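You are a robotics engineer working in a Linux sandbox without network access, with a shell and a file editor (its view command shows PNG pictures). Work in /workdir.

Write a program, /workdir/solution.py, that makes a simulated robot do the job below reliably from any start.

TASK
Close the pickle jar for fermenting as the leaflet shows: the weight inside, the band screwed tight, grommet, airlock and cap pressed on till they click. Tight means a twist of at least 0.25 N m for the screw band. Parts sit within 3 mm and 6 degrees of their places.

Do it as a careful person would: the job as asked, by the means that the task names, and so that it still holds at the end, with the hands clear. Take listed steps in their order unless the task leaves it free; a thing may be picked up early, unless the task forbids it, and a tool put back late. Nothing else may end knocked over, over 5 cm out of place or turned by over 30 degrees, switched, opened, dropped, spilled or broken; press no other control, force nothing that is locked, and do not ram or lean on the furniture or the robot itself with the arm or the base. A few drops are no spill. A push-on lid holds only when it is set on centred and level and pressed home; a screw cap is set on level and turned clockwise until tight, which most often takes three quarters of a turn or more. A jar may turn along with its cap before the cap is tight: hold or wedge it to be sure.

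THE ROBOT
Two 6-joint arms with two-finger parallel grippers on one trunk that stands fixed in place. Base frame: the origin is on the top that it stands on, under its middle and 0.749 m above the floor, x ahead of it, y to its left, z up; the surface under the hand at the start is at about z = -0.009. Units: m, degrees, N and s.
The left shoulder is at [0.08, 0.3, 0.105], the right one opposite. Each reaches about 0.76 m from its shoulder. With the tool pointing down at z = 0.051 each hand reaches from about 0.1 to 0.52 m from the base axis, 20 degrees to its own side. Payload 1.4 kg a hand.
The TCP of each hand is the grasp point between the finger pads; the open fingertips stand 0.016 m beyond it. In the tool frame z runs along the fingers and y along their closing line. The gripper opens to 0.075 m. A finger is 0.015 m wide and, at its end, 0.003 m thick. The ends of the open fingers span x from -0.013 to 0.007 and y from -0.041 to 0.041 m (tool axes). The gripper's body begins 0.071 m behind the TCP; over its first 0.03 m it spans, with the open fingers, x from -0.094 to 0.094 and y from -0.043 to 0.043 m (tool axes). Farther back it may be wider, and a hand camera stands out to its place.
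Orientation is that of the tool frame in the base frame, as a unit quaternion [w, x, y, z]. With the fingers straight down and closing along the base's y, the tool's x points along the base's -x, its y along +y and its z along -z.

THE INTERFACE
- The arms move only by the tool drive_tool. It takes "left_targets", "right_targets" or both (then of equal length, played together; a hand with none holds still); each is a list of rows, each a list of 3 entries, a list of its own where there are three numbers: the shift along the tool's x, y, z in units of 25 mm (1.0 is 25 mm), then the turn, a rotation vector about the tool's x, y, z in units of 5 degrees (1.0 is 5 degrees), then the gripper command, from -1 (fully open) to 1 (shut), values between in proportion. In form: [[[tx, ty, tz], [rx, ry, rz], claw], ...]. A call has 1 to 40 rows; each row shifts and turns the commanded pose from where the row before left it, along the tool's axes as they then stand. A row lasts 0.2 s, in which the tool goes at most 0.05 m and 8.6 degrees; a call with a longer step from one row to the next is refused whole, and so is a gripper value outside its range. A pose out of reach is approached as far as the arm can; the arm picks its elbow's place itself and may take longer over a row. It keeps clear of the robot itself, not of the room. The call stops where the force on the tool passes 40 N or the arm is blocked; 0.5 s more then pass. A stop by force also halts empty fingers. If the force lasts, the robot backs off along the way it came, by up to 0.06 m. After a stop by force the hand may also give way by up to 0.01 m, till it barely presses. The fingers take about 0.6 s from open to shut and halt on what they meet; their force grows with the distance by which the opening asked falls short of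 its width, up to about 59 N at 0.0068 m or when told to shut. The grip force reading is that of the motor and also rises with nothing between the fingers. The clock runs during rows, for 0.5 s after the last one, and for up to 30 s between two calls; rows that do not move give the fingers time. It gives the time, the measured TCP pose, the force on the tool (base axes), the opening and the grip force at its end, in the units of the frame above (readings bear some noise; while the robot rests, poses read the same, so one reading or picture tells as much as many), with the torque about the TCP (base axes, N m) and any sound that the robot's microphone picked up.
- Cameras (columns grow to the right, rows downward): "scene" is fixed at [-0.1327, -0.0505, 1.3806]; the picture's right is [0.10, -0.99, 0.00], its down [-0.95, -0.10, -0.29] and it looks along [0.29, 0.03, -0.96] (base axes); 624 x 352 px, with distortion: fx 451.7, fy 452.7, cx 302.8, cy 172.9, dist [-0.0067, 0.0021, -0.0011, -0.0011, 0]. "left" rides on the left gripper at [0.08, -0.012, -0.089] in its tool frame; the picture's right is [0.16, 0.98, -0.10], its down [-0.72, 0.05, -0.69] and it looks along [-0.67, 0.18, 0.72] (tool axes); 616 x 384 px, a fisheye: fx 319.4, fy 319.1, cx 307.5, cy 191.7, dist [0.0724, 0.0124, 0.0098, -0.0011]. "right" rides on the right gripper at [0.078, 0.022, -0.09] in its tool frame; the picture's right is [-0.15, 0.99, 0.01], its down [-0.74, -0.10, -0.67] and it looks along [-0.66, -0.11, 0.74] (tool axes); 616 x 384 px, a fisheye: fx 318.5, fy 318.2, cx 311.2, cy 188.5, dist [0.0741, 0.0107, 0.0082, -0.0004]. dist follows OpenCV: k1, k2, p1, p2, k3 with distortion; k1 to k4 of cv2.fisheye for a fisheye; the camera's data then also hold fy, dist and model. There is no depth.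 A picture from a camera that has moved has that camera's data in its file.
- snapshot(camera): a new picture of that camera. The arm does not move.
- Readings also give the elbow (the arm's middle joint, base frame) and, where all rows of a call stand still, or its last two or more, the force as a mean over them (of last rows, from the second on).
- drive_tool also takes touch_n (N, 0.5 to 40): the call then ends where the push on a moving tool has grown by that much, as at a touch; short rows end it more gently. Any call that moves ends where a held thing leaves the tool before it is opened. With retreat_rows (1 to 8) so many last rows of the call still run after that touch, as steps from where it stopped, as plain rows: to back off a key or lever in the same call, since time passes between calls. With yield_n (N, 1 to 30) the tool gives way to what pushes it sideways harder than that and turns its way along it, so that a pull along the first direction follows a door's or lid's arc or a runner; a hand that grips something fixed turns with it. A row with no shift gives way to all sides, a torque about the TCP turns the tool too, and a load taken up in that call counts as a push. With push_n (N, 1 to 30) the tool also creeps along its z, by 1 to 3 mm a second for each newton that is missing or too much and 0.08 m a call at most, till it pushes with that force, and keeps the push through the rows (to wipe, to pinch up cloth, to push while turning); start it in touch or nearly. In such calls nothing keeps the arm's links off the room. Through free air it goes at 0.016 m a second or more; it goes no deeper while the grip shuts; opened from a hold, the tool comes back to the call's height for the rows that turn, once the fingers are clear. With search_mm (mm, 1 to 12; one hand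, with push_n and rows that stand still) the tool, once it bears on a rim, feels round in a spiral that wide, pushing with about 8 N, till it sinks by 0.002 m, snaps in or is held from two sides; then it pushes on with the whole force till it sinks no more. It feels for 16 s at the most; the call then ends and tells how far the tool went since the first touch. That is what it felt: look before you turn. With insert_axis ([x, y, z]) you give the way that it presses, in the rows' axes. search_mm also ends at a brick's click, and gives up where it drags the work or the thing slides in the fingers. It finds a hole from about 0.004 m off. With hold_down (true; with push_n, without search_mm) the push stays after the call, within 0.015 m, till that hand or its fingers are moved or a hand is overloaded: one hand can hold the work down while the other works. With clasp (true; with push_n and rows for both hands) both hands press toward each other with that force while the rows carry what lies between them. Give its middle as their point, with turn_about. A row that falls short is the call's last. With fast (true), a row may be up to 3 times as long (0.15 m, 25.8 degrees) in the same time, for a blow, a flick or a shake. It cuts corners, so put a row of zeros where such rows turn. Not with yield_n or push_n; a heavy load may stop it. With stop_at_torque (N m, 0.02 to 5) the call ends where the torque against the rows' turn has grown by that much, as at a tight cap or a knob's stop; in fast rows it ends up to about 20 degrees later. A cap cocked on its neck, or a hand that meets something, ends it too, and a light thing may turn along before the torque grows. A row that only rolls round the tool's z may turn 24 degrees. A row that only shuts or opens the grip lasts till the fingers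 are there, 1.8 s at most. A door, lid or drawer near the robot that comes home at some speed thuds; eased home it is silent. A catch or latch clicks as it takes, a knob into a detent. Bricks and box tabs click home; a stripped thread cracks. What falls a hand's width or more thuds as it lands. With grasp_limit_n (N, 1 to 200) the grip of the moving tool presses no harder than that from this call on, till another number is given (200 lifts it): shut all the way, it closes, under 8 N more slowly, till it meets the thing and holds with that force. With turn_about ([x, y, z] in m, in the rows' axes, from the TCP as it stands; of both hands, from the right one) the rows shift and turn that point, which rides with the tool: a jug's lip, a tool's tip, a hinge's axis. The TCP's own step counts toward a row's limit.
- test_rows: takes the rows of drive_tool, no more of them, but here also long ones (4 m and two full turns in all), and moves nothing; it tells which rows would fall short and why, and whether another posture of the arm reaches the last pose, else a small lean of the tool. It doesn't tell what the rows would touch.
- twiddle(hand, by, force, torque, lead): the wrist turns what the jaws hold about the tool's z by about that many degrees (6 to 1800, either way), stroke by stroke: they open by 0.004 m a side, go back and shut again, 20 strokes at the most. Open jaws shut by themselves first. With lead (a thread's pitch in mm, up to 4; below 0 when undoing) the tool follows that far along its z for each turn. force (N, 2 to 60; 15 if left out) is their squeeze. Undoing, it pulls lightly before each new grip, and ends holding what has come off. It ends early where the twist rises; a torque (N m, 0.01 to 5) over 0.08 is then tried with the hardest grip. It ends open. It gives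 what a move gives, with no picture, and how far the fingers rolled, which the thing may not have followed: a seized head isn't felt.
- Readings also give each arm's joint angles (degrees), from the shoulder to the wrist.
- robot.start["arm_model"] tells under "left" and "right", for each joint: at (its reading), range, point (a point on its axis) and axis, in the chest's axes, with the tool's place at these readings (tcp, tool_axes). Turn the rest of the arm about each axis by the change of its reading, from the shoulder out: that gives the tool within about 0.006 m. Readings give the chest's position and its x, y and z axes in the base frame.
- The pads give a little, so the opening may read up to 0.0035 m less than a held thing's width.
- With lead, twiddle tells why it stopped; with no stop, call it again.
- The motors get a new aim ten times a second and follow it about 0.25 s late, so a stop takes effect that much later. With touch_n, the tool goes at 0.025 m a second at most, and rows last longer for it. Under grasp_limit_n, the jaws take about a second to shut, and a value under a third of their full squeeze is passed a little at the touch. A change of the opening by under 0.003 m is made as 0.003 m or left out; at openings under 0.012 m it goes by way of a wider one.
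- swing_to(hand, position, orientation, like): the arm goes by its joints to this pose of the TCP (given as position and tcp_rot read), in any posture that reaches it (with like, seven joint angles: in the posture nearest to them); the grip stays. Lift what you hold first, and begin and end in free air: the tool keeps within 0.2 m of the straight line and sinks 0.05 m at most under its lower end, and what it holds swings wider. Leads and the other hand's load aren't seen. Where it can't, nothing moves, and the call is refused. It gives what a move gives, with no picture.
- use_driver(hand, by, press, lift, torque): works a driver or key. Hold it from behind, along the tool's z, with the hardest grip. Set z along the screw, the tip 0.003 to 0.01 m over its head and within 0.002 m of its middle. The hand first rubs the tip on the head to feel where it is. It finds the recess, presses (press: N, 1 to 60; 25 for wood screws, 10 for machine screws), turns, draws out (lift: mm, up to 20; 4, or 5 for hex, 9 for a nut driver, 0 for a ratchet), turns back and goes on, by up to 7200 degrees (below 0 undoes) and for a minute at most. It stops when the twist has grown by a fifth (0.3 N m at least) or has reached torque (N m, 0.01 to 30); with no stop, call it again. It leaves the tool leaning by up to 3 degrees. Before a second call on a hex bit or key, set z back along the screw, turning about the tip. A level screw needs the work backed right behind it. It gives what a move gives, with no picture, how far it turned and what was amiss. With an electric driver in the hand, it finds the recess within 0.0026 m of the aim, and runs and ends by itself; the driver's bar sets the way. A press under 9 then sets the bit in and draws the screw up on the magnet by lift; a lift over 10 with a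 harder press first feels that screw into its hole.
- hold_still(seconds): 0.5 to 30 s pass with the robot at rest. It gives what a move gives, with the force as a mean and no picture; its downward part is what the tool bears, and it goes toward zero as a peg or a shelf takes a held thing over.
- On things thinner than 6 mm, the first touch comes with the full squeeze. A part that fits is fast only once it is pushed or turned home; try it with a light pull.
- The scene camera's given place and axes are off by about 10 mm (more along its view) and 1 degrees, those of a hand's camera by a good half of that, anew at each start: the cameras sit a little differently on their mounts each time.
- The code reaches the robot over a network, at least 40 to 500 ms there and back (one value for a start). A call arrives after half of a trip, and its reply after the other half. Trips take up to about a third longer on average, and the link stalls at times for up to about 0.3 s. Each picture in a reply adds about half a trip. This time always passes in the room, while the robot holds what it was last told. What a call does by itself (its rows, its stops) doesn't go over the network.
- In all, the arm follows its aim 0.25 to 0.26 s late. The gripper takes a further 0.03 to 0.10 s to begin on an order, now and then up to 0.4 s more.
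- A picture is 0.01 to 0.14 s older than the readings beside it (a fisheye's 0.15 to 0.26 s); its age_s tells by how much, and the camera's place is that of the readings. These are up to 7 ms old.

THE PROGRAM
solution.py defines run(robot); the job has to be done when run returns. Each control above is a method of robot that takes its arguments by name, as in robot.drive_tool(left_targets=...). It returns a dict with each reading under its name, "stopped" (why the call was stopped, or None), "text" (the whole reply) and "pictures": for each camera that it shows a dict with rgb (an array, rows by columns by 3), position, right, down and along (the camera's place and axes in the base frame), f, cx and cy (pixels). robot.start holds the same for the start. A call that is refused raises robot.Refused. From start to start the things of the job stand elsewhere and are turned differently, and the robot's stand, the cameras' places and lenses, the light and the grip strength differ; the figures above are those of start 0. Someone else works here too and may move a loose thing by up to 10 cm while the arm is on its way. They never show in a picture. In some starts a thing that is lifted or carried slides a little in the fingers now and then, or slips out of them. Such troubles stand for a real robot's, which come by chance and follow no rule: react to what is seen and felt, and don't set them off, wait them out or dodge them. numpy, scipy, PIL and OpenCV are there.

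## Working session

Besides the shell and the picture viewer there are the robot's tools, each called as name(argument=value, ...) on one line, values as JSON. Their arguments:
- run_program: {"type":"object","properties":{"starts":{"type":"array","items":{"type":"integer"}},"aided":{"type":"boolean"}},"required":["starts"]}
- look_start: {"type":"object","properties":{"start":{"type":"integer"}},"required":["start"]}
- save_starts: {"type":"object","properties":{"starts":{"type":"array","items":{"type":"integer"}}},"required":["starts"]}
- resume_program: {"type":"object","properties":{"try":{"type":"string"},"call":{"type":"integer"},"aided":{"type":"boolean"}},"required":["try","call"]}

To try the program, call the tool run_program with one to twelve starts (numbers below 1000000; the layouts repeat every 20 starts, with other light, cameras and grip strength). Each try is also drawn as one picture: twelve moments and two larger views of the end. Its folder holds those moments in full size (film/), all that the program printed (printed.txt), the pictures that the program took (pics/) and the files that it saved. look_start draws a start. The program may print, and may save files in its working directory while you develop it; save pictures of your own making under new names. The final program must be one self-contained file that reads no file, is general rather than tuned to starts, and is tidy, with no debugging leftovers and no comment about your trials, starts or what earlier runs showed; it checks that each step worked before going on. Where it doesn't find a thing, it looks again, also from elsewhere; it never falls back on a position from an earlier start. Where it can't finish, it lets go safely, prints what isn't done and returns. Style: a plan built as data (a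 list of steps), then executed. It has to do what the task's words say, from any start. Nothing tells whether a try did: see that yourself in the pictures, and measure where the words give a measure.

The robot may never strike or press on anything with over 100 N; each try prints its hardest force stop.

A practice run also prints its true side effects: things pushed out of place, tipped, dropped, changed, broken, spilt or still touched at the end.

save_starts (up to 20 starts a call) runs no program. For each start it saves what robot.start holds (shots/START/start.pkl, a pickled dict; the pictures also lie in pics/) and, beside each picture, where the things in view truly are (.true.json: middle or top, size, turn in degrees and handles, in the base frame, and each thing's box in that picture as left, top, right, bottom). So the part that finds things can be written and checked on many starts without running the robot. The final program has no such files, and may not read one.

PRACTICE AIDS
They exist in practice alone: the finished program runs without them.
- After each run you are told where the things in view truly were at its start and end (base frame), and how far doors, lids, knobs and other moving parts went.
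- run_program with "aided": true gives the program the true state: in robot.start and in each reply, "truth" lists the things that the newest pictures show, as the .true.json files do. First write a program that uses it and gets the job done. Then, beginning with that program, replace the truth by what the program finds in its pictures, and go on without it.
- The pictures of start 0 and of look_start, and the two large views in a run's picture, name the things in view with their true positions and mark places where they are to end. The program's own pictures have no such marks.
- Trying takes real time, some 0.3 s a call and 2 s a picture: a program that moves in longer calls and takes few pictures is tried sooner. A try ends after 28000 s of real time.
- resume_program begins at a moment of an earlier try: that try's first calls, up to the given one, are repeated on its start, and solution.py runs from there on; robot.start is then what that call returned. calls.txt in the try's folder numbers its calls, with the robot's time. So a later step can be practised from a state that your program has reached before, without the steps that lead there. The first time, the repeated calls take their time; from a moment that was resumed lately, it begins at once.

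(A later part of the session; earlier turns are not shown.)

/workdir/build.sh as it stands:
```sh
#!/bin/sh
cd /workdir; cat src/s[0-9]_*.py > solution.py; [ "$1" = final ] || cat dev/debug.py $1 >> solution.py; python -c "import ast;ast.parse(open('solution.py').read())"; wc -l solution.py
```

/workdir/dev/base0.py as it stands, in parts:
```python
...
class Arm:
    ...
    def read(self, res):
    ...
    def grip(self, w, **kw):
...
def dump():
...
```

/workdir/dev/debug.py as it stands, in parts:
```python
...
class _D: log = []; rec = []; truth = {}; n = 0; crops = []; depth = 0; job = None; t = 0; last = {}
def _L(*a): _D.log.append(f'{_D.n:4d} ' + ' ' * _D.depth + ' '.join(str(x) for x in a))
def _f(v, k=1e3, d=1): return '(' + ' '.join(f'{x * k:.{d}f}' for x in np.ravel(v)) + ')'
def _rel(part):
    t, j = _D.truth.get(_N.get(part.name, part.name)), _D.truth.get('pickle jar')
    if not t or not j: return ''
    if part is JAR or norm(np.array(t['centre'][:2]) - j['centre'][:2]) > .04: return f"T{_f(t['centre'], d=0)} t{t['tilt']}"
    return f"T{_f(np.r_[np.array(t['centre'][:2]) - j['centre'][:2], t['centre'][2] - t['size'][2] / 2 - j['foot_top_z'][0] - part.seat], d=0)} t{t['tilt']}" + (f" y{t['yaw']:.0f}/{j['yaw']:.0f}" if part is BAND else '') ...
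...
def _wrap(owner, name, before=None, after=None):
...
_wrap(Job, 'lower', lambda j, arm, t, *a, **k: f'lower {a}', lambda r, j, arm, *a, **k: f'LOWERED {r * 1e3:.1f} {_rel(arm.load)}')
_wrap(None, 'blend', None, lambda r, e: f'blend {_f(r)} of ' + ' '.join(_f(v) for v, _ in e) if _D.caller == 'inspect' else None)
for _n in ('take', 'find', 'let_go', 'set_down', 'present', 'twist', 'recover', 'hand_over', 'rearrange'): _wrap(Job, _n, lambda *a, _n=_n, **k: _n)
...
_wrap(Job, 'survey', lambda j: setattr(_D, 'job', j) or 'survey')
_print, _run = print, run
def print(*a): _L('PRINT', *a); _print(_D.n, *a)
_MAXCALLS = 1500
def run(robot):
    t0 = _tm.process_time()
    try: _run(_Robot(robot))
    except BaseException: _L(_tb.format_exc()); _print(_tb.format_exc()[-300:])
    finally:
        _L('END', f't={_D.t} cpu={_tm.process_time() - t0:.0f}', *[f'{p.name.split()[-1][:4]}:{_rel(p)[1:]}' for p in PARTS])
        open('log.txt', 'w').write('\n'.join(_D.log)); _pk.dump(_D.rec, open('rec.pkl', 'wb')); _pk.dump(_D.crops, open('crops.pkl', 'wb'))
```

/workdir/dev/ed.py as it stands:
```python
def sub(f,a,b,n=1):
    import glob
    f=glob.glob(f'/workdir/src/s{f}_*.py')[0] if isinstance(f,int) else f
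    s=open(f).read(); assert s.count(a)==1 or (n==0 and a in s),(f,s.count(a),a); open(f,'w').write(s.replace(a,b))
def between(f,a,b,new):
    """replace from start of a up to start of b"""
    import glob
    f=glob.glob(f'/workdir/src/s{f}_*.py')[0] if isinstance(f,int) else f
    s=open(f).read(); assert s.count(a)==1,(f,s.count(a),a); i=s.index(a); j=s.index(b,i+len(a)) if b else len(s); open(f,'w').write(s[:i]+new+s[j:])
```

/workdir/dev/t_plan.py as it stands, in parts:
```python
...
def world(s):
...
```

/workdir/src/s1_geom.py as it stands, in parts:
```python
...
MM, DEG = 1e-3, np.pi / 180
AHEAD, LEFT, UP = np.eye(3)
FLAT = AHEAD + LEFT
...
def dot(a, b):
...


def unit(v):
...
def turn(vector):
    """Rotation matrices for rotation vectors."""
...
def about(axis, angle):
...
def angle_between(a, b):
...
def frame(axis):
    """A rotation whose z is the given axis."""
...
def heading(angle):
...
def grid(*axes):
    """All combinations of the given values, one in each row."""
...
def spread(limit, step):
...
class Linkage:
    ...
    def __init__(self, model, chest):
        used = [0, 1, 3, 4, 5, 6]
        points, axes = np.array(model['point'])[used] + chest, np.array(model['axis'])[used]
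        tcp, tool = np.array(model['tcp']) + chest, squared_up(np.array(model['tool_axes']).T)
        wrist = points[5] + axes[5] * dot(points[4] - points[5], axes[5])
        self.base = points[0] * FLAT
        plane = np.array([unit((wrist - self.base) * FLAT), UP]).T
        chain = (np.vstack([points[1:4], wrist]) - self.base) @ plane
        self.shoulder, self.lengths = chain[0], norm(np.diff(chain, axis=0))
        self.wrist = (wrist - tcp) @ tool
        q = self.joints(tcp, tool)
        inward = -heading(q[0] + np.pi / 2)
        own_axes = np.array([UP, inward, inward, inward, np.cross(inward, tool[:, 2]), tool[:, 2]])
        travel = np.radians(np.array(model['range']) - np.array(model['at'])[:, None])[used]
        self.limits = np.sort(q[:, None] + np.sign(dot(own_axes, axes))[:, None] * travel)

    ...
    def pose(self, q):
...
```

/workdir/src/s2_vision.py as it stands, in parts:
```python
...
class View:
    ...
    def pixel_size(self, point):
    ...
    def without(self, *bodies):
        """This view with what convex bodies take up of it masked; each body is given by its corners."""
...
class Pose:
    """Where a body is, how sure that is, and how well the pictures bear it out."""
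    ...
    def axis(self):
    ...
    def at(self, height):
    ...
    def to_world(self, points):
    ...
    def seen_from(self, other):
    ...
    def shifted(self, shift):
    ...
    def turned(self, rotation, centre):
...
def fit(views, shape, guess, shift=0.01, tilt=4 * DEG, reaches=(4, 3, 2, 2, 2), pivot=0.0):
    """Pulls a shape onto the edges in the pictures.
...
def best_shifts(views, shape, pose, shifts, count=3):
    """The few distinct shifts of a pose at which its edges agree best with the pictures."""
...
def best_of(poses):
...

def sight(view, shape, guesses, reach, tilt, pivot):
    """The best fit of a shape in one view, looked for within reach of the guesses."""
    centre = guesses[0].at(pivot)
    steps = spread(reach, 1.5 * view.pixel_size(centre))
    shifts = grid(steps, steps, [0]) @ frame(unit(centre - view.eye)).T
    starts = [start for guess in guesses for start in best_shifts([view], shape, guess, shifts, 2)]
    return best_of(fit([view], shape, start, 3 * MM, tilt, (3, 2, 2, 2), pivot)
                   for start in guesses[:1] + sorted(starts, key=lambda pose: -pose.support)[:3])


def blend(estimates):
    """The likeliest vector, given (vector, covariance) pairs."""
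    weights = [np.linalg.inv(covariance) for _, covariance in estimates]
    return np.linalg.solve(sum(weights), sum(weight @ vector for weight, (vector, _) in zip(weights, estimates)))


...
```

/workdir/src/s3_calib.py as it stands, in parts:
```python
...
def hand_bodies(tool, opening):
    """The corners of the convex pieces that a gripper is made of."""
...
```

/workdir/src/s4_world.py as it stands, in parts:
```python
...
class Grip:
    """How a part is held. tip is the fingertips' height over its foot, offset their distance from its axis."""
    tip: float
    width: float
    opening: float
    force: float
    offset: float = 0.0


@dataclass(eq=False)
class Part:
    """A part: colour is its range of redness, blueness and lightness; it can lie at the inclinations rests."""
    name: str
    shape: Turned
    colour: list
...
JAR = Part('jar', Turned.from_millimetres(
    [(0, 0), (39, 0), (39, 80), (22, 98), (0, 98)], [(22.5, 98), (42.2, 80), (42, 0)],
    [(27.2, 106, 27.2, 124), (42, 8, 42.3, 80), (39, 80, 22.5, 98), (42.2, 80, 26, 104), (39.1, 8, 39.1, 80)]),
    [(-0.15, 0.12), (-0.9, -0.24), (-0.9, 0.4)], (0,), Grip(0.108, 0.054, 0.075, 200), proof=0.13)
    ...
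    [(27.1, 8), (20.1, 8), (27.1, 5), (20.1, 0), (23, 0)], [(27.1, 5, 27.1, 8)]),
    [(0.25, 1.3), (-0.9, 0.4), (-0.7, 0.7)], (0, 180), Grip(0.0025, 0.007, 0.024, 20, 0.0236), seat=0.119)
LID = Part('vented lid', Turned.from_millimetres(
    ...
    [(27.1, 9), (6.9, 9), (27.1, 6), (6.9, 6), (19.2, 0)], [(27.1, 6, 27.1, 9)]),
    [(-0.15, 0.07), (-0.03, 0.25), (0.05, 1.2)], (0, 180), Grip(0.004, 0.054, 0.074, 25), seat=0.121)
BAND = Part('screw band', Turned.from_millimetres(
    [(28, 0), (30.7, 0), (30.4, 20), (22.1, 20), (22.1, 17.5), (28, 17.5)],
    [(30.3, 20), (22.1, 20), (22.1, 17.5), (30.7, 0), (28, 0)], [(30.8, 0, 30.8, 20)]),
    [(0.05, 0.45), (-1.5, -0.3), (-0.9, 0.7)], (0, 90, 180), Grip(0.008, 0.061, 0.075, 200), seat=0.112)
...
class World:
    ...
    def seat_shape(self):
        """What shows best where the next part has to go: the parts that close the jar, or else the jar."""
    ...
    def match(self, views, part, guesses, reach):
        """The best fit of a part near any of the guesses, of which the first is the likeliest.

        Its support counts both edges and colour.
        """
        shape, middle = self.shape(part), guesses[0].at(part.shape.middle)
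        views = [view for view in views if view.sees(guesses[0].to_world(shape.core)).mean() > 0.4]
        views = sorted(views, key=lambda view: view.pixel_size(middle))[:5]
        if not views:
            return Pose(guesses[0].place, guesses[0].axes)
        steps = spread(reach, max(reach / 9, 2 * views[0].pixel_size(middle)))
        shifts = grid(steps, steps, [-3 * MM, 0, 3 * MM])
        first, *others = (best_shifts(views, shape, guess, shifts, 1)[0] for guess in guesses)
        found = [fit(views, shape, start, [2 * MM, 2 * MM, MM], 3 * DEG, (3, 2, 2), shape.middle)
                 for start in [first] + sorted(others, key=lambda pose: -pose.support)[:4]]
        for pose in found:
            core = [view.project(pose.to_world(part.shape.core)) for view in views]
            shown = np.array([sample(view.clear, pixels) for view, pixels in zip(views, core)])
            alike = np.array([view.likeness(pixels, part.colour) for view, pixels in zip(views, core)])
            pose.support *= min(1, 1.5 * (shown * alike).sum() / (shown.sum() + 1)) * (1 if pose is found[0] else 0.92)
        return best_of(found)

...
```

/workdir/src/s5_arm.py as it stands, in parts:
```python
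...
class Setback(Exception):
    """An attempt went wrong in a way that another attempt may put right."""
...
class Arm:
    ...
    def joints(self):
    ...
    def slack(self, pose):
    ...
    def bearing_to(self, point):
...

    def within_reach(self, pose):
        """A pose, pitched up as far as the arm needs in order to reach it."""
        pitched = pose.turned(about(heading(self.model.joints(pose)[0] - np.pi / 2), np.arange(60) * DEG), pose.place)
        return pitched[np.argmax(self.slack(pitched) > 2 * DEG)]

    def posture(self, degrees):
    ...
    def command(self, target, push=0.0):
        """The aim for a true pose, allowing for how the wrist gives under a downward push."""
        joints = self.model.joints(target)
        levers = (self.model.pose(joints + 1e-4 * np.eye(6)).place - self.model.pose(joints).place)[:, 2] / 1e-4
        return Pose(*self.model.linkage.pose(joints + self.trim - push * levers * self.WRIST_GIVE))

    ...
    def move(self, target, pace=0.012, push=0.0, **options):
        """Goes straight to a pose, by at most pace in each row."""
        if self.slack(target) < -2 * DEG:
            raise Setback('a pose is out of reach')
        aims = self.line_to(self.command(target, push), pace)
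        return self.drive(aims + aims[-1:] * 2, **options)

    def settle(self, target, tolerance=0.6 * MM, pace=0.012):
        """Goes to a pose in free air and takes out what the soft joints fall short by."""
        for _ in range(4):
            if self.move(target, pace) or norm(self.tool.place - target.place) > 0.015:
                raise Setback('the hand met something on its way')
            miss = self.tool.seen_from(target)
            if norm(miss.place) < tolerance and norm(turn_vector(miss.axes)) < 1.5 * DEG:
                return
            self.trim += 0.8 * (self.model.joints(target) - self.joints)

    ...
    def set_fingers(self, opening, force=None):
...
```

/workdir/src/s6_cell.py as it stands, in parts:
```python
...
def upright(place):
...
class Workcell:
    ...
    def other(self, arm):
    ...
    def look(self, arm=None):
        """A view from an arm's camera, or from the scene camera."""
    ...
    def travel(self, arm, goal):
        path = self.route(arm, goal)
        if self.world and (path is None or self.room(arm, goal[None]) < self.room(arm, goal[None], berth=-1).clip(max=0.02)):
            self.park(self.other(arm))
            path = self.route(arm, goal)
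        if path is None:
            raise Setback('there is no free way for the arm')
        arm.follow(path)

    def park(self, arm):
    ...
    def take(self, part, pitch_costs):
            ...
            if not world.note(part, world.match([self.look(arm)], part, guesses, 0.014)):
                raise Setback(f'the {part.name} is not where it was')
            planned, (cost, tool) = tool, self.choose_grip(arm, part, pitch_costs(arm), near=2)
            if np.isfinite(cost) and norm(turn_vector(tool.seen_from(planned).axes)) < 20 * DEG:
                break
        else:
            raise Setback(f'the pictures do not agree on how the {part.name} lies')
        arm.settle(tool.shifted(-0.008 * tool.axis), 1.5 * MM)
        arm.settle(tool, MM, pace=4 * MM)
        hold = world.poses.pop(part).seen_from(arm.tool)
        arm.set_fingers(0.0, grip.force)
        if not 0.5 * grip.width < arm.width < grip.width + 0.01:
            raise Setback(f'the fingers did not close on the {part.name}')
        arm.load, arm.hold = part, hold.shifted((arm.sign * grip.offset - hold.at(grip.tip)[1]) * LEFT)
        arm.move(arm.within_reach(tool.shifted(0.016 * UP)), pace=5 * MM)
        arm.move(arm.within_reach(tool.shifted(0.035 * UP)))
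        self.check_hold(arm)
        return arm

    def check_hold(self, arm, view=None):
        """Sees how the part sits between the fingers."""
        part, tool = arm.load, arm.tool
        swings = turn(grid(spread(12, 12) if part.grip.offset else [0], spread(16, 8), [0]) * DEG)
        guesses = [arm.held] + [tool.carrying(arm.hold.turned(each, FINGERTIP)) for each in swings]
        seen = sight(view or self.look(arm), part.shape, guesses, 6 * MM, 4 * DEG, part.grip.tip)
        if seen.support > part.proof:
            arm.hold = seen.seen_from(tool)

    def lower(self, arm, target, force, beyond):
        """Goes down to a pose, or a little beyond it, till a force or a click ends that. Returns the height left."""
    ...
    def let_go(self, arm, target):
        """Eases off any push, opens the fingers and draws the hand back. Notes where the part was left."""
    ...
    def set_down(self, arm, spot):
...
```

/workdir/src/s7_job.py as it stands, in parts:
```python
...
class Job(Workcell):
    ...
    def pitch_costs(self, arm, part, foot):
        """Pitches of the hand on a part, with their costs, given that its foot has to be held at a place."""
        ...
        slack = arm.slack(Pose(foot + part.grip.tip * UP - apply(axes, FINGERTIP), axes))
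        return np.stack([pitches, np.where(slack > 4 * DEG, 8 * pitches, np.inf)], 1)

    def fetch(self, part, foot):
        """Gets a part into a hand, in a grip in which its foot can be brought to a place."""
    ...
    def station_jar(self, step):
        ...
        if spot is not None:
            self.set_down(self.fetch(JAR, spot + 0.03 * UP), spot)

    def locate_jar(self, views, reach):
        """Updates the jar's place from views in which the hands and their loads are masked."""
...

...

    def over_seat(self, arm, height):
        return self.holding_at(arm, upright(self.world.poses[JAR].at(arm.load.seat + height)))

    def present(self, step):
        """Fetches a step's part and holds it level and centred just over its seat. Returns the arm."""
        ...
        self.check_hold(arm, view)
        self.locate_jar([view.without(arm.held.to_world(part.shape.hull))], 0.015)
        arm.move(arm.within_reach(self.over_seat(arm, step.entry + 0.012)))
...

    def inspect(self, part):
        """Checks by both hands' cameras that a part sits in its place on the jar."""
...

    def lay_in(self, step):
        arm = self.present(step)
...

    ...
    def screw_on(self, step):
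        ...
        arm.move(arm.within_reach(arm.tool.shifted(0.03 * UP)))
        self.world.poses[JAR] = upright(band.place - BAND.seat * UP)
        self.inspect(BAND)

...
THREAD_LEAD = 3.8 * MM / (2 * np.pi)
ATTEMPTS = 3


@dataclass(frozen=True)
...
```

View /workdir/v/a.png

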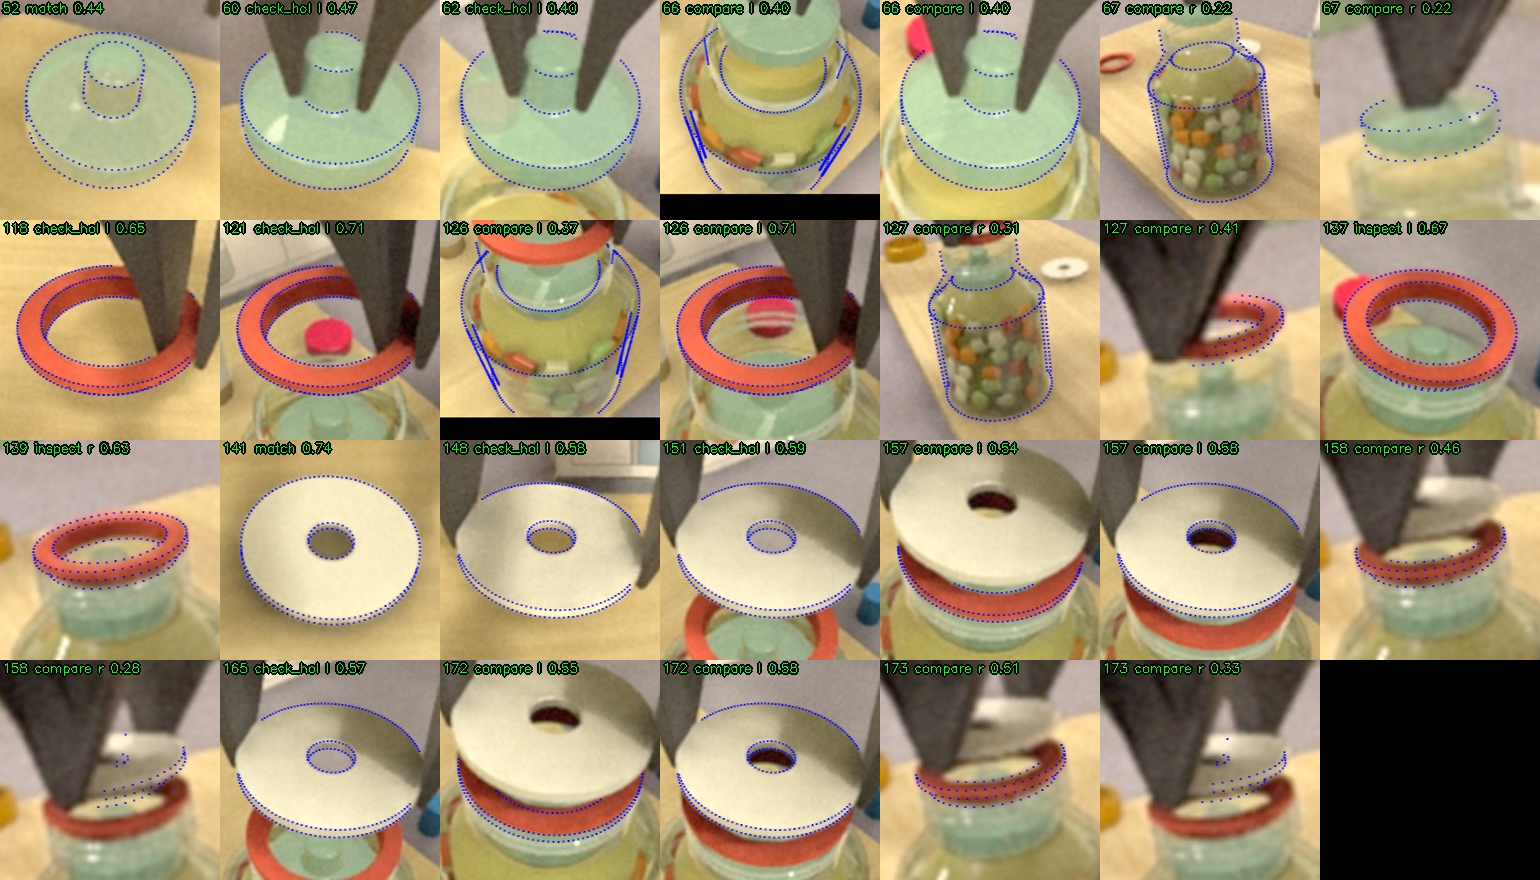

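```bash
cd /workdir/dev && python - <<'EOF'
from ed import *
# sight: favour the first guess
between(2,'def sight(','def blend(','''def sight(view, shape, guesses, reach, tilt, pivot):
    """The best fit of a shape in one view, within reach of the guesses, of which the first is the likeliest."""
    centre = guesses[0].at(pivot)
    steps, ray = spread(reach, 1.5 * view.pixel_size(centre)), unit(centre - view.eye)
    shifts = grid(steps, steps, [0]) @ frame(ray).T
    starts = [start for guess in guesses for start in best_shifts([view], shape, guess, shifts, 2)]
    first, *others = (fit([view], shape, start, 3 * MM, tilt, (3, 2, 2, 2), pivot)
                      for start in guesses[:1] + sorted(starts, key=lambda pose: -pose.support)[:3])
    seen = first if first.support > 0.9 * best_of(others).support else best_of(others)
    seen.doubt[:3, :3] += (np.outer(ray, ray) + np.outer(UP, UP)) * MM ** 2
    return seen


''')
sub(5,'''        return Pose(*self.model.linkage.pose(joints + self.trim - push * levers * self.WRIST_GIVE))''',
'''        joints = np.clip(joints + self.trim - push * levers * self.WRIST_GIVE, *self.model.linkage.limits.T)
        return Pose(*self.model.linkage.pose(joints))''')
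sub(1,'''self.limits = np.sort(q[:, None] + np.sign(dot(own_axes, axes))[:, None] * travel)''','''self.limits = np.sort(q[:, None] + np.sign(dot(own_axes, axes))[:, None] * travel) + [DEG, -DEG]''')
sub(5,'''    def within_reach(self, pose):
        """A pose, pitched up as far as the arm needs in order to reach it."""
        pitched = pose.turned(about(heading(self.model.joints(pose)[0] - np.pi / 2), np.arange(60) * DEG), pose.place)
        return pitched[np.argmax(self.slack(pitched) > 2 * DEG)]''','''    def within_reach(self, pose):
        """A pose, pitched up about the foot of the load as far as the arm needs in order to reach it."""
        centre = pose.to_world(self.hold.place) if self.load else pose.place
        pitched = pose.turned(about(heading(self.model.joints(pose)[0] - np.pi / 2), np.arange(60) * DEG), centre)
        return pitched[np.argmax(self.slack(pitched) > DEG)]''')
sub(5,'''        if self.slack(target) < -2 * DEG:
''','''        target = self.within_reach(target)
        if self.slack(target) < -2 * DEG:
''')
sub(5,'''        for _ in range(4):
            if self.move(target, pace)''','''        target = self.within_reach(target)
        for _ in range(4):
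            if self.move(target, pace)''')
import re,glob
for f in glob.glob('/workdir/src/s[67]*.py'):
    s=open(f).read(); s=re.sub(r'arm\.move\(arm\.within_reach\((.*)\)(, pace=.*)?\)\n',lambda m:f'arm.move({m[1]}{m[2] or ""})\n',s); open(f,'w').write(s)
sub(6,'''        arm.settle(tool, MM, pace=4 * MM)
        hold = world.poses.pop(part).seen_from(arm.tool)
''','''        if grip.tip < 6 * MM and angle_between(world.poses[part].axis, UP) < 5 * DEG:
            ground = self.lower(arm, tool.shifted(-grip.tip * UP), 4, 5 * MM)
            if abs(ground) > 5 * MM:
                raise Setback(f'the fingers did not come down beside the {part.name}')
            tool = tool.shifted(ground * UP)
        arm.settle(tool, MM, pace=4 * MM)
        hold = world.poses.pop(part).seen_from(arm.tool)
        hold = Pose(hold.place, frame(hold.axis))
''')
sub(6,'''guesses, 6 * MM, 4 * DEG, part.grip.tip)''','''guesses, 6 * MM, part.grip.play, part.grip.tip)''')
sub(6,'spread(16, 8), [0]','spread(16, 4), [0]')
sub(4,'''    offset: float = 0.0

''','''    offset: float = 0.0

    @property
    def play(self):
        """How far the part is likely to tilt across and about the fingers' closing line, and about its axis."""
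        return np.array([3 if self.offset else 0.4, 0.7, 0.1]) * DEG

''')
sub(4,'Grip(0.0025, 0.007','Grip(0.0035, 0.007')
sub(4,'Grip(0.004, 0.054','Grip(0.005, 0.054')
sub(7,'slack > 4 * DEG, 8 * pitches','slack > 6 * DEG, 8 * pitches')
between(7,'    def locate_jar(','    def over_seat(','''    def place_jar(self, point):
        """Notes that the jar stands on the ground under a point."""
        self.world.poses[JAR] = upright(point * FLAT + self.world.ground(point) * UP)

    def locate_jar(self, view):
        """Updates the jar's place from a view in which the hands and their loads are masked."""
        shape = self.world.seat_shape()
        seen = sight(view, shape, [self.world.poses.pop(JAR)], 0.015, 0.3 * DEG, shape.height)
        if seen.support < JAR.proof:
            raise Setback('the jar is not where it was')
        self.place_jar(seen.at(shape.height))

    def compare(self, arm, watched):
        """Measures where the held part is against its seat, by both hands' cameras, and returns the offset."""
        part, shape, jar = arm.load, self.world.seat_shape(), self.world.poses[JAR]
        gaps = [(arm.held.place - jar.at(shape.height), np.eye(3) * (2 * MM) ** 2)]
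        tilts = [(np.zeros(3), np.eye(3) * (2 * DEG) ** 2)]
        for each in [arm, self.other(arm)][:1 + watched]:
            view = self.look(each).without(*hand_bodies(arm.tool, arm.width))
            if each is arm:
                self.check_hold(arm, view)
            seat = sight(view.without(arm.held.to_world(part.shape.hull)), shape, [jar], 6 * MM, 0.3 * DEG, shape.height)
            error = (seat.at(shape.height) - jar.at(shape.height)) * (each is not arm)
            held = sight(view, part.shape, [arm.held.shifted(error)], 4 * MM, 2 * part.grip.play, 0.0)
            if held.support > part.proof:
                tilts.append((np.cross(arm.held.axis, held.axis), held.doubt[3:, 3:] + np.eye(3) * DEG ** 2))
                if seat.support > JAR.proof:
                    gaps.append((held.place - seat.at(shape.height), (held.doubt + seat.doubt)[:3, :3]))
        if len(gaps) == 1:
            raise Setback(f'the {part.name} and its seat cannot be made out')
        arm.hold = arm.held.turned(turn(blend(tilts)), arm.held.place).seen_from(arm.tool)
        self.place_jar(arm.held.place - blend(gaps))
        return blend(gaps)

''')
sub(7,"self.locate_jar([view.without(arm.held.to_world(part.shape.hull))], 0.015)","self.locate_jar(view.without(arm.held.to_world(part.shape.hull)))")
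between(7,'    def lay_in(','        self.park(self.other(arm))\n        band','''    def enter(self, step):
        """Brings a step's part into its seat; where it bears on a rim, tries again a little to the side.

        Returns the arm and the pose that it aimed for.
        """
        arm = self.present(step)
        centred, heights = self.over_seat(arm, step.release), {}
        rim, tries = step.entry - step.release, list(TAPS)
        while tries:
            tap = tries.pop(0)
            target = centred.shifted(about(UP, arm.bearing_to(centred.place)) @ [*tap, 0] * MM)
            if heights:
                arm.move(arm.tool.shifted((max(heights.values()) + 3 * MM - height) * UP))
                arm.settle(target.shifted((max(heights.values()) + 3 * MM) * UP), 0.5 * MM)
            heights[tap] = height = self.lower(arm, target, 5, MM)
            if 'snap' in arm.sounds or height < max(rim, *heights.values()) - 2.5 * MM:
                return arm, target
            if height > min(heights.values()) + 2.5 * MM and len(heights) < len(TAPS):
                tries[0] = min(heights, key=heights.get)
        raise Setback(f'the {step.part.name} does not go in')

    def lay_in(self, step):
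        self.let_go(*self.enter(step))
        self.inspect(step.part)

    def press_in(self, step):
        arm, target = self.enter(step)
        if 'snap' not in arm.sounds:
            arm.set_fingers(0.0, 60)
            self.lower(arm, target, 30, 6 * MM)
        if 'snap' not in arm.sounds:
            raise Setback(f'the {step.part.name} did not click')
        self.let_go(arm, target)
        self.inspect(step.part)

    def screw_on(self, step):
        arm, target = self.enter(step)
''')
sub(7,"        self.world.poses[JAR] = upright(band.place - BAND.seat * UP)\n","        self.place_jar(band.place)\n")
sub(7,"ATTEMPTS = 3\n","ATTEMPTS = 3\nTAPS = [(0, 0), (1, 0), (-1, 0), (0, 1), (0, -1), (2, 0), (-2, 0), (1, 1), (-1, -1), (1, -1), (-1, 1)]\n")
sub(7,"            self.set_down(self.fetch(JAR, spot + 0.03 * UP), spot)\n","            self.set_down(self.fetch(JAR, spot + 0.03 * UP), spot)\n        self.place_jar(self.world.poses[JAR].at(JAR.shape.middle))\n")
EOF
grep -n "arm.move(" ../src/s[67]*.py; cat > lg.sh <<'EOF'
#!/bin/sh
# lg.sh run start from to [exclude-regex]
awk -v a=${3:-0} -v b=${4:-99999} '$1+0>=a && $1+0<=b || $1+0==0' /workdir/runs/$(printf %03d $1)_start$2/log.txt | grep -Ev "${5:-zzzz}" | sed 's/  */ /g' | cut -c1-170
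EOF
chmod +x lg.sh; sed -i "s/if _D.caller == 'inspect' else None/if _D.caller in ('inspect', 'compare') and norm(e[0][0]) > 0 else None/" debug.py; cd ..; ./build.sh
```

```text
../src/s6_cell.py:200:        arm.move(tool.shifted(0.016 * UP), pace=5 * MM)
../src/s6_cell.py:201:        arm.move(tool.shifted(0.035 * UP))
../src/s6_cell.py:220:            if arm.move(aim, push=push):
../src/s6_cell.py:232:        arm.move(rest)
../src/s6_cell.py:235:        arm.move(rest.shifted(0.016 * UP), pace=6 * MM)
../src/s6_cell.py:236:        arm.move(rest.shifted(0.016 * UP - 0.03 * rest.axis))
../src/s7_job.py:84:        arm.move(self.over_seat(arm, step.entry + 0.012))
../src/s7_job.py:124:                arm.move(arm.tool.shifted((max(heights.values()) + 3 * MM - height) * UP))
../src/s7_job.py:172:        arm.move(arm.tool.shifted(0.03 * UP))
../src/s7_job.py:181:            arm.move(start.shifted(-depth * UP), push=min(push, 2000 * depth))
../src/s7_job.py:186:        arm.move(arm.tool)
../src/s7_job.py:198:                    arm.move(arm.tool.shifted(0.035 * UP))
1693 solution.py
```

run_program(starts=[1,19,14,18], aided=true)

```text
start 1: the program ran to its end; ended at 139 s after 54 calls; force stops 0; side effects: none; picture: runs/013_start1/film.png
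truly, at the start (base frame, m): pickle jar middle [0.296, 0.099, 0.07], turned 83.0 degrees; glass weight middle [0.449, 0.319, 0.02], turned -75.0 degrees; sealing ring middle [0.273, 0.254, 0.012], turned 104.0 degrees; vented lid middle [0.386, 0.144, 0.013], turned -142.0 degrees; airlock float middle [0.245, -0.146, 0.008], turned 49.0 degrees; screw band middle [0.251, 0.348, 0.018], turned -170.0 degrees; grommet middle [0.183, -0.078, 0.015], turned 115.0 degrees; airlock middle [0.373, 0.004, 0.042], turned -93.0 degrees; airlock cap middle [0.36, -0.094, 0.014], turned 46.0 degrees; pickling board middle [0.328, 0.127, 0.009], turned -93.0 degrees; pickling leaflet middle [0.584, -0.095, 0.126], turned -93.0 degrees
truly, at the end (base frame, m): pickle jar middle [0.231, 0.004, 0.07], turned 57.0 degrees; glass weight middle [0.357, 0.305, 0.02], turned -70.0 degrees; sealing ring middle [0.273, 0.254, 0.012], turned 104.0 degrees; vented lid middle [0.386, 0.144, 0.013], turned -142.0 degrees; airlock float middle [0.245, -0.146, 0.008], turned 49.0 degrees; screw band middle [0.251, 0.348, 0.018], turned -170.0 degrees; grommet middle [0.183, -0.078, 0.015], turned 115.0 degrees; airlock middle [0.373, 0.004, 0.042], turned -93.0 degrees; airlock cap middle [0.36, -0.094, 0.014], turned 46.0 degrees; vinegar cruet middle [0.124, -0.688, 0.065], turned -131.0 degrees; cruet stand middle [0.268, -0.736, 0.008], turned -141.0 degrees
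50 Setback: the glass weight is not where it was.
53 Setback: there is no way to grip the glass weight.
53 Setback: there is no way to grip the glass weight.
53 Not done: lay the weight into the jar; lay the sealing ring on the rim; lay the lid on the ring; screw the band tight; press the grommet into the lid; press the airlock into the grommet; put the float into the airlock; press the cap on the airlock

start 19: the program ran to its end; ended at 169 s after 81 calls; force stops 0; side effects: pickle board is still touched; picture: runs/013_start19/film.png
truly, at the start (base frame, m): pickle jar middle [0.193, -0.049, 0.077], turned 5.0 degrees; glass weight middle [0.463, 0.271, 0.026], turned 99.0 degrees; sealing ring middle [0.373, 0.367, 0.004], turned 166.0 degrees; vented lid middle [0.248, 0.291, 0.019], turned 44.0 degrees; airlock float middle [0.18, 0.069, 0.03], turned -148.0 degrees; screw band middle [0.388, 0.037, 0.025], turned -134.0 degrees; grommet middle [0.375, 0.251, 0.022], turned 138.0 degrees; airlock middle [0.334, -0.029, 0.048], turned -103.0 degrees; airlock cap middle [0.274, -0.167, 0.006], turned 168.0 degrees; pickling leaflet middle [0.528, -0.141, 0.132], turned -102.0 degrees; pickling board middle [0.313, 0.1, 0.016], turned -103.0 degrees
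truly, at the end (base frame, m): pickle jar middle [0.193, -0.049, 0.077], turned 5.0 degrees; glass weight middle [0.195, -0.051, 0.124], turned 40.0 degrees; sealing ring middle [0.373, 0.367, 0.004], turned 166.0 degrees; vented lid middle [0.248, 0.291, 0.019], turned 44.0 degrees; airlock float middle [0.18, 0.069, 0.03], turned -148.0 degrees; screw band middle [0.388, 0.037, 0.025], turned -134.0 degrees; grommet middle [0.375, 0.251, 0.022], turned 138.0 degrees; airlock middle [0.334, -0.029, 0.048], turned -103.0 degrees; airlock cap middle [0.274, -0.167, 0.006], turned 168.0 degrees; pickling board middle [0.313, 0.1, 0.016], turned -103.0 degrees; pickling leaflet middle [0.528, -0.141, 0.132], turned -102.0 degrees
                                                               ~~~~^^^^^^^^^^
  File "solution.py", line 1609, in _rel
    t, j = _D.truth.get(_N.get(part.name, part.name)), _D.truth.get('pickle jar')
                               ^^^^^^^^^
AttributeError: 'NoneType' object has no attribute 'name'

start 14: the program ran to its end; ended at 191 s after 100 calls; force stops 0; side effects: pickle board is still touched; picture: runs/013_start14/film.png
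truly, at the start (base frame, m): pickle jar middle [0.28, 0.072, 0.069], turned 22.0 degrees; glass weight middle [0.278, -0.092, 0.019], turned -42.0 degrees; sealing ring middle [0.432, 0.167, 0.011], turned 12.0 degrees; vented lid middle [0.414, 0.084, 0.012], turned -59.0 degrees; airlock float middle [0.266, -0.21, 0.022], turned -90.0 degrees; screw band middle [0.199, 0.041, 0.017], turned -172.0 degrees; grommet middle [0.164, -0.115, 0.014], turned 41.0 degrees; airlock middle [0.348, -0.124, 0.041], turned -174.0 degrees; airlock cap middle [0.419, -0.194, 0.013], turned -157.0 degrees; pickling leaflet middle [0.59, -0.221, 0.125], turned -87.0 degrees; pickling board middle [0.302, -0.002, 0.008], turned -92.0 degrees
truly, at the end (base frame, m): pickle jar middle [0.286, 0.005, 0.069], turned 13.0 degrees; glass weight middle [0.287, 0.006, 0.117], turned -42.0 degrees; sealing ring middle [0.432, 0.167, 0.011], turned 12.0 degrees; vented lid middle [0.414, 0.084, 0.012], turned -59.0 degrees; airlock float middle [0.266, -0.21, 0.022], turned -90.0 degrees; screw band middle [0.199, 0.041, 0.017], turned -172.0 degrees; airlock middle [0.348, -0.124, 0.041], turned -174.0 degrees; airlock cap middle [0.419, -0.194, 0.013], turned -157.0 degrees; pickling board middle [0.303, -0.002, 0.008], turned -92.0 degrees; pickling leaflet middle [0.59, -0.221, 0.125], turned -87.0 degrees
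                                                               ~~~~^^^^^^^^^^
  File "solution.py", line 1609, in _rel
    t, j = _D.truth.get(_N.get(part.name, part.name)), _D.truth.get('pickle jar')
                               ^^^^^^^^^
AttributeError: 'NoneType' object has no attribute 'name'

start 18: the program ran to its end; ended at 204 s after 107 calls; force stops 0; side effects: pickle jar is still touched; picture: runs/013_start18/film.png
truly, at the start (base frame, m): pickle jar middle [0.446, 0.125, 0.075], turned -87.0 degrees; glass weight middle [0.275, 0.292, 0.024], turned -139.0 degrees; sealing ring middle [0.281, 0.023, 0.017], turned 162.0 degrees; vented lid middle [0.385, 0.015, 0.017], turned 160.0 degrees; airlock float middle [0.439, 0.05, 0.028], turned 122.0 degrees; screw band middle [0.363, 0.288, 0.023], turned 97.0 degrees; grommet middle [0.272, 0.09, 0.02], turned -118.0 degrees; airlock middle [0.384, -0.061, 0.046], turned -93.0 degrees; airlock cap middle [0.356, -0.172, 0.019], turned -7.0 degrees; pickling leaflet middle [0.588, -0.209, 0.131], turned -96.0 degrees; pickling board middle [0.34, 0.061, 0.014], turned -93.0 degrees
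truly, at the end (base frame, m): pickle jar middle [0.246, -0.053, 0.075], turned -129.0 degrees; glass weight middle [0.248, -0.054, 0.122], turned 150.0 degrees; sealing ring middle [0.281, 0.023, 0.017], turned 162.0 degrees; vented lid middle [0.385, 0.015, 0.017], turned 160.0 degrees; airlock float middle [0.439, 0.05, 0.028], turned 122.0 degrees; screw band middle [0.363, 0.288, 0.023], turned 97.0 degrees; grommet middle [0.272, 0.09, 0.02], turned -118.0 degrees; airlock middle [0.384, -0.061, 0.046], turned -93.0 degrees; airlock cap middle [0.356, -0.172, 0.019], turned -7.0 degrees; pickling board middle [0.34, 0.061, 0.014], turned -93.0 degrees; pickling leaflet middle [0.588, -0.209, 0.131], turned -96.0 degrees
                                                               ~~~~^^^^^^^^^^
  File "solution.py", line 1609, in _rel
    t, j = _D.truth.get(_N.get(part.name, part.name)), _D.truth.get('pickle jar')
                               ^^^^^^^^^
AttributeError: 'NoneType' object has no attribute 'name'
```

```bash
cd /workdir/dev && sed -i 's/^def _rel(part):/def _rel(part):\n    if part is None: return ""/' debug.py && ./lg.sh 13 1 44 60; ./lg.sh 13 19 38 75 'n3 '; python - <<'EOF'
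import pickle
R=pickle.load(open('/workdir/runs/013_start1/rec.pkl','rb'))
last=None
for i,(n,k,r) in enumerate(R):
    for t in r.get('truth',[]):
        if t['name']=='glass weight' and t['centre']!=last: print(i,n,r['time_s'],t); last=t['centre']
print([ (i,r['time_s']) for i,(n,k,r) in enumerate(R) if any(t['name']=='glass weight' for t in r.get('truth',[]))][-12:])
EOF
```

```text
 0 survey
 44 l n3 (237 4 137) e(-1.4 1.3 3.0) F(3 -3 9) Mz0.01 w53.1 T(231 4 71) t1
 44 LOWERED 4.9 T(231 4 71) t1
 44 let_go
 45 l n3 (237 4 137) e(-0.6 0.2 -2.0) F(-3 4 -9) Mz-0.03 w53.1 T(231 3 71) t1
 46 l n2 (237 4 137) e(-0.7 0.3 -2.4) F(0 0 -1) Mz0.01 w63.4 T(231 4 70) t0
 47 l n5 (238 3 156) e(0.4 -0.4 0.4) F(-3 4 -3) Mz0.00 w63.4 T(231 4 70) t0
 48 l n5 (235 9 186) e(0.3 0.4 0.8) F(-3 4 -3) Mz0.00 w63.4 T(231 4 70) t0
 48 === lay the weight into the jar t=126.0
 48 present
 48 take
 48 grip left cost 2.1 q(2 61 -74 22 1 1) pitch 12
 48 grip right cost inf q(58 14 180 -200 10 -123) pitch 10
 49 l n19 (446 317 82) e(-0.9 -0.2 1.5) F(1 1 2) Mz0.04 w34.3 T(381 309 20) t0
 50 note glass weight False s0.00 (460 306 17) t1.6 T(357 305 20) t0
 50 PRINT Setback: the glass weight is not where it was.
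 50 recover
 50 present
 50 find
 53 note glass weight True s0.55 (364 306 18) t137.8 T(357 305 20) t0
 53 take
 53 grip left cost inf q(13 -34 180 -302 -22 171) pitch 10
 53 grip right cost inf q(60 -19 180 -308 2 130) pitch 10
 53 PRINT Setback: there is no way to grip the glass weight.
 53 recover
 53 present
 53 take
 53 grip left cost inf q(13 -34 180 -302 -22 171) pitch 10
 53 grip right cost inf q(60 -19 180 -308 2 130) pitch 10
 53 PRINT Setback: there is no way to grip the glass weight.
 53 recover
 53 PRINT Not done: lay the weight into the jar; lay the sealing ring on the rim; lay the lid on the ring; screw the band tight; press the grommet into the lid; press the
 54 l n18 (217 464 279) e(0.0 0.7 0.2) F(0 1 2) Mz0.04 w34.3 T(357 305 20) t0
 54 END t=138.5 cpu=21 jar:(231 4 70) t0 band:(251 348 18) t0 lid:(386 144 13) t0 ring:(273 254 12) t0 cap:(360 -94 14) t0 floa:(245 -146 8) t0 weig:(357 305 20) t0 grom:
 0 survey
 38 l n28 (194 -47 194) e(0.8 -1.7 0.5) F(-1 4 -4) Mz-0.02 w12.9 me(0.8 -1.8 51.5) t0.2 T(2 1 54) t0
 39 sight check_hold ['l'] r21 s0.39 d(-0.4 -0.7 0.0) ax(-0.1 0.4) sd(0.5 0.8 1.2)
 39 sight locate_jar ['l'] r42 s0.33 d(0.4 -4.4 3.7) ax(0.6 0.2) sd(0.4 0.6 1.3)
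 40 l n4 (194 -48 180) e(-0.1 0.7 -0.3) F(1 -3 2) Mz-0.01 w12.9 me(-0.2 0.7 37.7) t0.3 T(2 0 41) t1
 40 watch right False q(-45 114 -78 -1 -0 -0) d0.36
 44 sight check_hold ['l'] r21 s0.40 d(0.4 -0.1 -0.1) ax(0.0 0.0) sd(0.4 0.8 1.2)
 44 sight compare ['l'] r42 s0.30 d(0.5 -1.0 1.6) ax(0.3 0.3) sd(0.4 0.7 1.2)
 44 sight compare ['l'] r21 s0.40 d(0.1 -0.1 -0.0) ax(-0.0 0.2) sd(0.4 0.7 1.2)
 44 blend (-0.1 1.5 3.9) of (-0.1 0.6 5.0) (-0.1 1.4 3.3)
 44 blend (-0.1 1.5 3.9) of (-0.1 0.6 5.0) (-0.1 1.4 3.3)
 44 COMPARE glass weight gap(-0.1 1.5 3.9) mid(-0.1 1.5 30.9) t0.1 T(2 -1 32) t1
 49 sight check_hold ['l'] r21 s0.41 d(-0.1 0.1 0.0) ax(-0.0 -0.0) sd(0.4 0.8 1.2)
 49 sight compare ['l'] r42 s0.30 d(0.4 -0.2 0.1) ax(0.4 0.1) sd(0.4 0.7 1.2)
 49 sight compare ['l'] r21 s0.41 d(0.0 -0.1 0.0) ax(-0.3 0.1) sd(0.4 0.7 1.2)
 49 blend (-0.4 1.4 3.6) of (0.0 1.3 3.6) (-0.4 1.5 3.6)
 49 blend (-0.4 1.4 3.6) of (0.0 1.3 3.6) (-0.4 1.5 3.6)
 49 COMPARE glass weight gap(-0.4 1.4 3.6) mid(-0.4 1.4 29.7) t0.2 T(1 -1 32) t1
 54 sight check_hold ['l'] r21 s0.38 d(0.4 0.2 0.2) ax(0.1 -0.1) sd(0.4 0.8 1.2)
 54 sight compare ['l'] r42 s0.32 d(-0.3 0.8 1.0) ax(-0.0 0.0) sd(0.4 0.7 1.2)
 54 sight compare ['l'] r21 s0.41 d(0.2 -0.1 -0.1) ax(0.1 -0.2) sd(0.4 0.7 1.2)
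 54 blend (-0.3 -0.3 3.8) of (-1.0 0.1 4.2) (-0.1 -0.6 3.3)
 54 blend (-0.3 -0.3 3.8) of (-1.0 0.1 4.2) (-0.1 -0.6 3.3)
 54 COMPARE glass weight gap(-0.3 -0.3 3.8) mid(-0.3 -0.3 30.5) t0.2 T(2 -2 34) t1
 54 lower (5, 0.001)
 64 LOWERED -1.2 T(2 -2 1) t2
 64 let_go
 66 l n2 (195 -49 140) e(-1.4 0.7 -0.2) F(0 -0 0) Mz0.00 w23.1 T(2 -2 -1) t0
 67 l n5 (194 -50 157) e(-1.9 -0.4 0.2) F(-2 5 -3) Mz0.01 w23.1 T(2 -2 -1) t0
 68 l n5 (192 -45 185) e(-1.8 -0.4 -0.6) F(-1 3 -3) Mz-0.02 w23.1 T(2 -2 -1) t0
 68 INSPECT glass weight T(2 -2 -1) t0
 69 l n4 (178 -12 187) e(-2.0 0.3 -0.9) F(1 -3 2) Mz0.04 w74.9 T(2 -2 -1) t0
 69 watch left True q(-69 83 -68 5 -2 6) d0.19
 70 sight inspect ['l'] r39 s0.32 d(-1.6 1.7 -2.0) ax(1.5 -2.9) sd(0.8 1.3 1.4)
 71 r n21 (150 -173 201) e(-0.5 -2.9 0.1) F(-0 0 1) Mz-0.02 w74.9 T(2 -2 -1) t0
 71 watch right True q(41 130 -102 0 19 -29) d0.25
 72 sight inspect ['r'] r39 s0.28 d(-1.8 2.2 -0.9) ax(0.1 -0.1) sd(1.0 1.9 1.3)
 72 blend (0.4 -0.4 -0.7) of (0.3 -0.3 -0.8) (0.7 -0.2 -0.7)
 72 blend (21.7 14.3 2.2) of (50.0 26.3 -0.0) (1.4 1.8 -0.0)
 72 === lay the sealing ring on the rim t=152.3
 72 present
 72 take
 72 grip left cost 1.9 q(9 73 -96 32 5 -27) pitch 10
 72 grip right cost inf q(64 13 180 -199 9 -116) pitch 10
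 73 l n22 (378 341 63) e(-2.6 -1.3 0.6) F(0 0 2) Mz-0.04 w25.2 T(373 367 4) t0
 74 note sealing ring True s0.75 (375 368 3) t0.3 T(373 367 4) t0
 74 grip left cost 2.7 q(9 74 -96 32 6 -27) pitch 10
 75 l n6 (385 345 28) e(-0.5 -1.0 2.2) F(-0 0 1) Mz-0.02 w25.2 T(373 367 4) t0
 File "solution.py", line 1689, in run
 try: _run(_Robot(robot))
 ~~~~^^^^^^^^^^^^^^^
 File "solution.py", line 1594, in run
 if not carry_out(job, step):
 ~~~~~~~~~^^^^^^^^^^^
 File "solution.py", line 1648, in g
 try: r = f(*a, **k)
 ~^^^^^^^^^
 File "solution.py", line 1582, in carry_out
 step.skill(job, step)
 ~~~~~~~~~~^^^^^^^^^^^
 File "solution.py", line 1484, in lay_in
 self.let_go(*self.enter(step))
 ~~~~~~~~~~^^^^^^
 File "solution.py", line 1467, in enter
 arm = self.present(step)
 File "solution.py", line 1648, in g
 try: r = f(*a, **k)
 ~^^^^^^^^^
 File "solution.py", line 1429, in present
 arm = self.fetch(part, world.poses[JAR].at(part.seat + step.entry + 6 * MM))
 File "solution.py", line 1372, in fetch
 arm = self.take(part, lambda each: self.pitch_costs(each, part, foot))
 File "solution.py", line 1648, in g
 try: r = f(*a, **k)
 ~^^^^^^^^^
 File "solution.py", line 1276, in take
 ground = self.lower(arm, tool.shifted(-grip.tip * UP), 4, 5 * MM)
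 File "solution.py", line 1652, in g
 m = after(r, *a, **k)
 File "solution.py", line 1677, in <lambda>
 _wrap(Job, 'lower', lambda j, arm, t, *a, **k: f'lower {a}', lambda r, j, arm, *a, **k: f'LOWERED {r * 1e3:.1f} {_rel(arm.load)}')
 ~~~~^^^^^^^^^^
 File "solution.py", line 1609, in _rel
 t, j = _D.truth.get(_N.get(part.name, part.name)), _D.truth.get('pickle jar')
 ^^^^^^^^^
AttributeError: 'NoneType' object has no attribute 'name'

0 start 0.0 {'name': 'glass weight', 'centre': [0.449, 0.319, 0.02], 'size': [0.043, 0.043, 0.023], 'yaw': -75.0, 'tilt': 0, 'foot_top_z': [0.008, 0.031]}
49 drive_tool 130.9 {'name': 'glass weight', 'centre': [0.381, 0.309, 0.02], 'size': [0.043, 0.043, 0.023], 'yaw': -70.0, 'tilt': 0, 'foot_top_z': [0.008, 0.031]}Traceback (most recent call last):
  File "<stdin>", line 6, in <module>
KeyError: 'time_s'
```

```bash
cd /workdir/dev && python - <<'EOF'
from ed import *
sub('debug.py',"_print, _run = print, run\n",'''def _P(p): return p and (p.place, p.axes)
def _look(r, j, arm=None):
    w = j.world
    _D.looks.append(dict(n=_D.n, side=arm.side if arm else 'scene', cam=(r.eye, r.axes), caller=_D.caller, truth=dict(_D.truth), pic=len(_D.looks) + 1,
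        arms={a.side: dict(reading=_P(a.reading), width=a.width, load=a.load and a.load.name, hold=_P(a.hold), errors=a.model.errors, cast=a.model.cast, mount=_P(a.model.mount)) for a in j.arms},
        scene=(j.scene_camera.errors, j.scene_camera.cast),
        world=w and dict(board=_P(w.board), leaflet=_P(w.leaflet), poses={p.name: _P(x) for p, x in w.poses.items()}, fitted=[p.name for p in w.fitted])))
_D.looks = []
_wrap(Job, 'look', None, _look)
_print, _run = print, run
''')
sub('debug.py',"_pk.dump(_D.crops,","_pk.dump(_D.looks, open('looks.pkl', 'wb')); _pk.dump(_D.crops,")
sub('debug.py',"_L(_tb.format_exc());","_L(_tb.format_exc()[-600:]);")
sub(7,'''        self.place_jar(arm.held.place - blend(gaps))
        return blend(gaps)''','''        gap = blend(gaps)
        self.place_jar(arm.held.place - gap)
        return gap''')
sub(4,"(1 if pose is found[0] else 0.92)","(1 if pose is found[0] else 0.8 + 0.12 * pose.axis[2])")
EOF
cd ..; ./build.sh; ls runs/013_start1/pics | head -30
```

```text
1704 solution.py
000_left.json
000_left.png
000_right.json
000_right.png
000_scene.json
000_scene.png
007_scene.json
007_scene.png
009_left.json
009_left.png
012_left.json
012_left.png
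014_left.json
014_left.png
017_left.json
017_left.png
020_left.json
020_left.png
024_right.json
024_right.png
027_right.json
027_right.png
029_right.json
029_right.png
032_right.json
032_right.png
035_right.json
035_right.png
040_left.json
040_left.png
```

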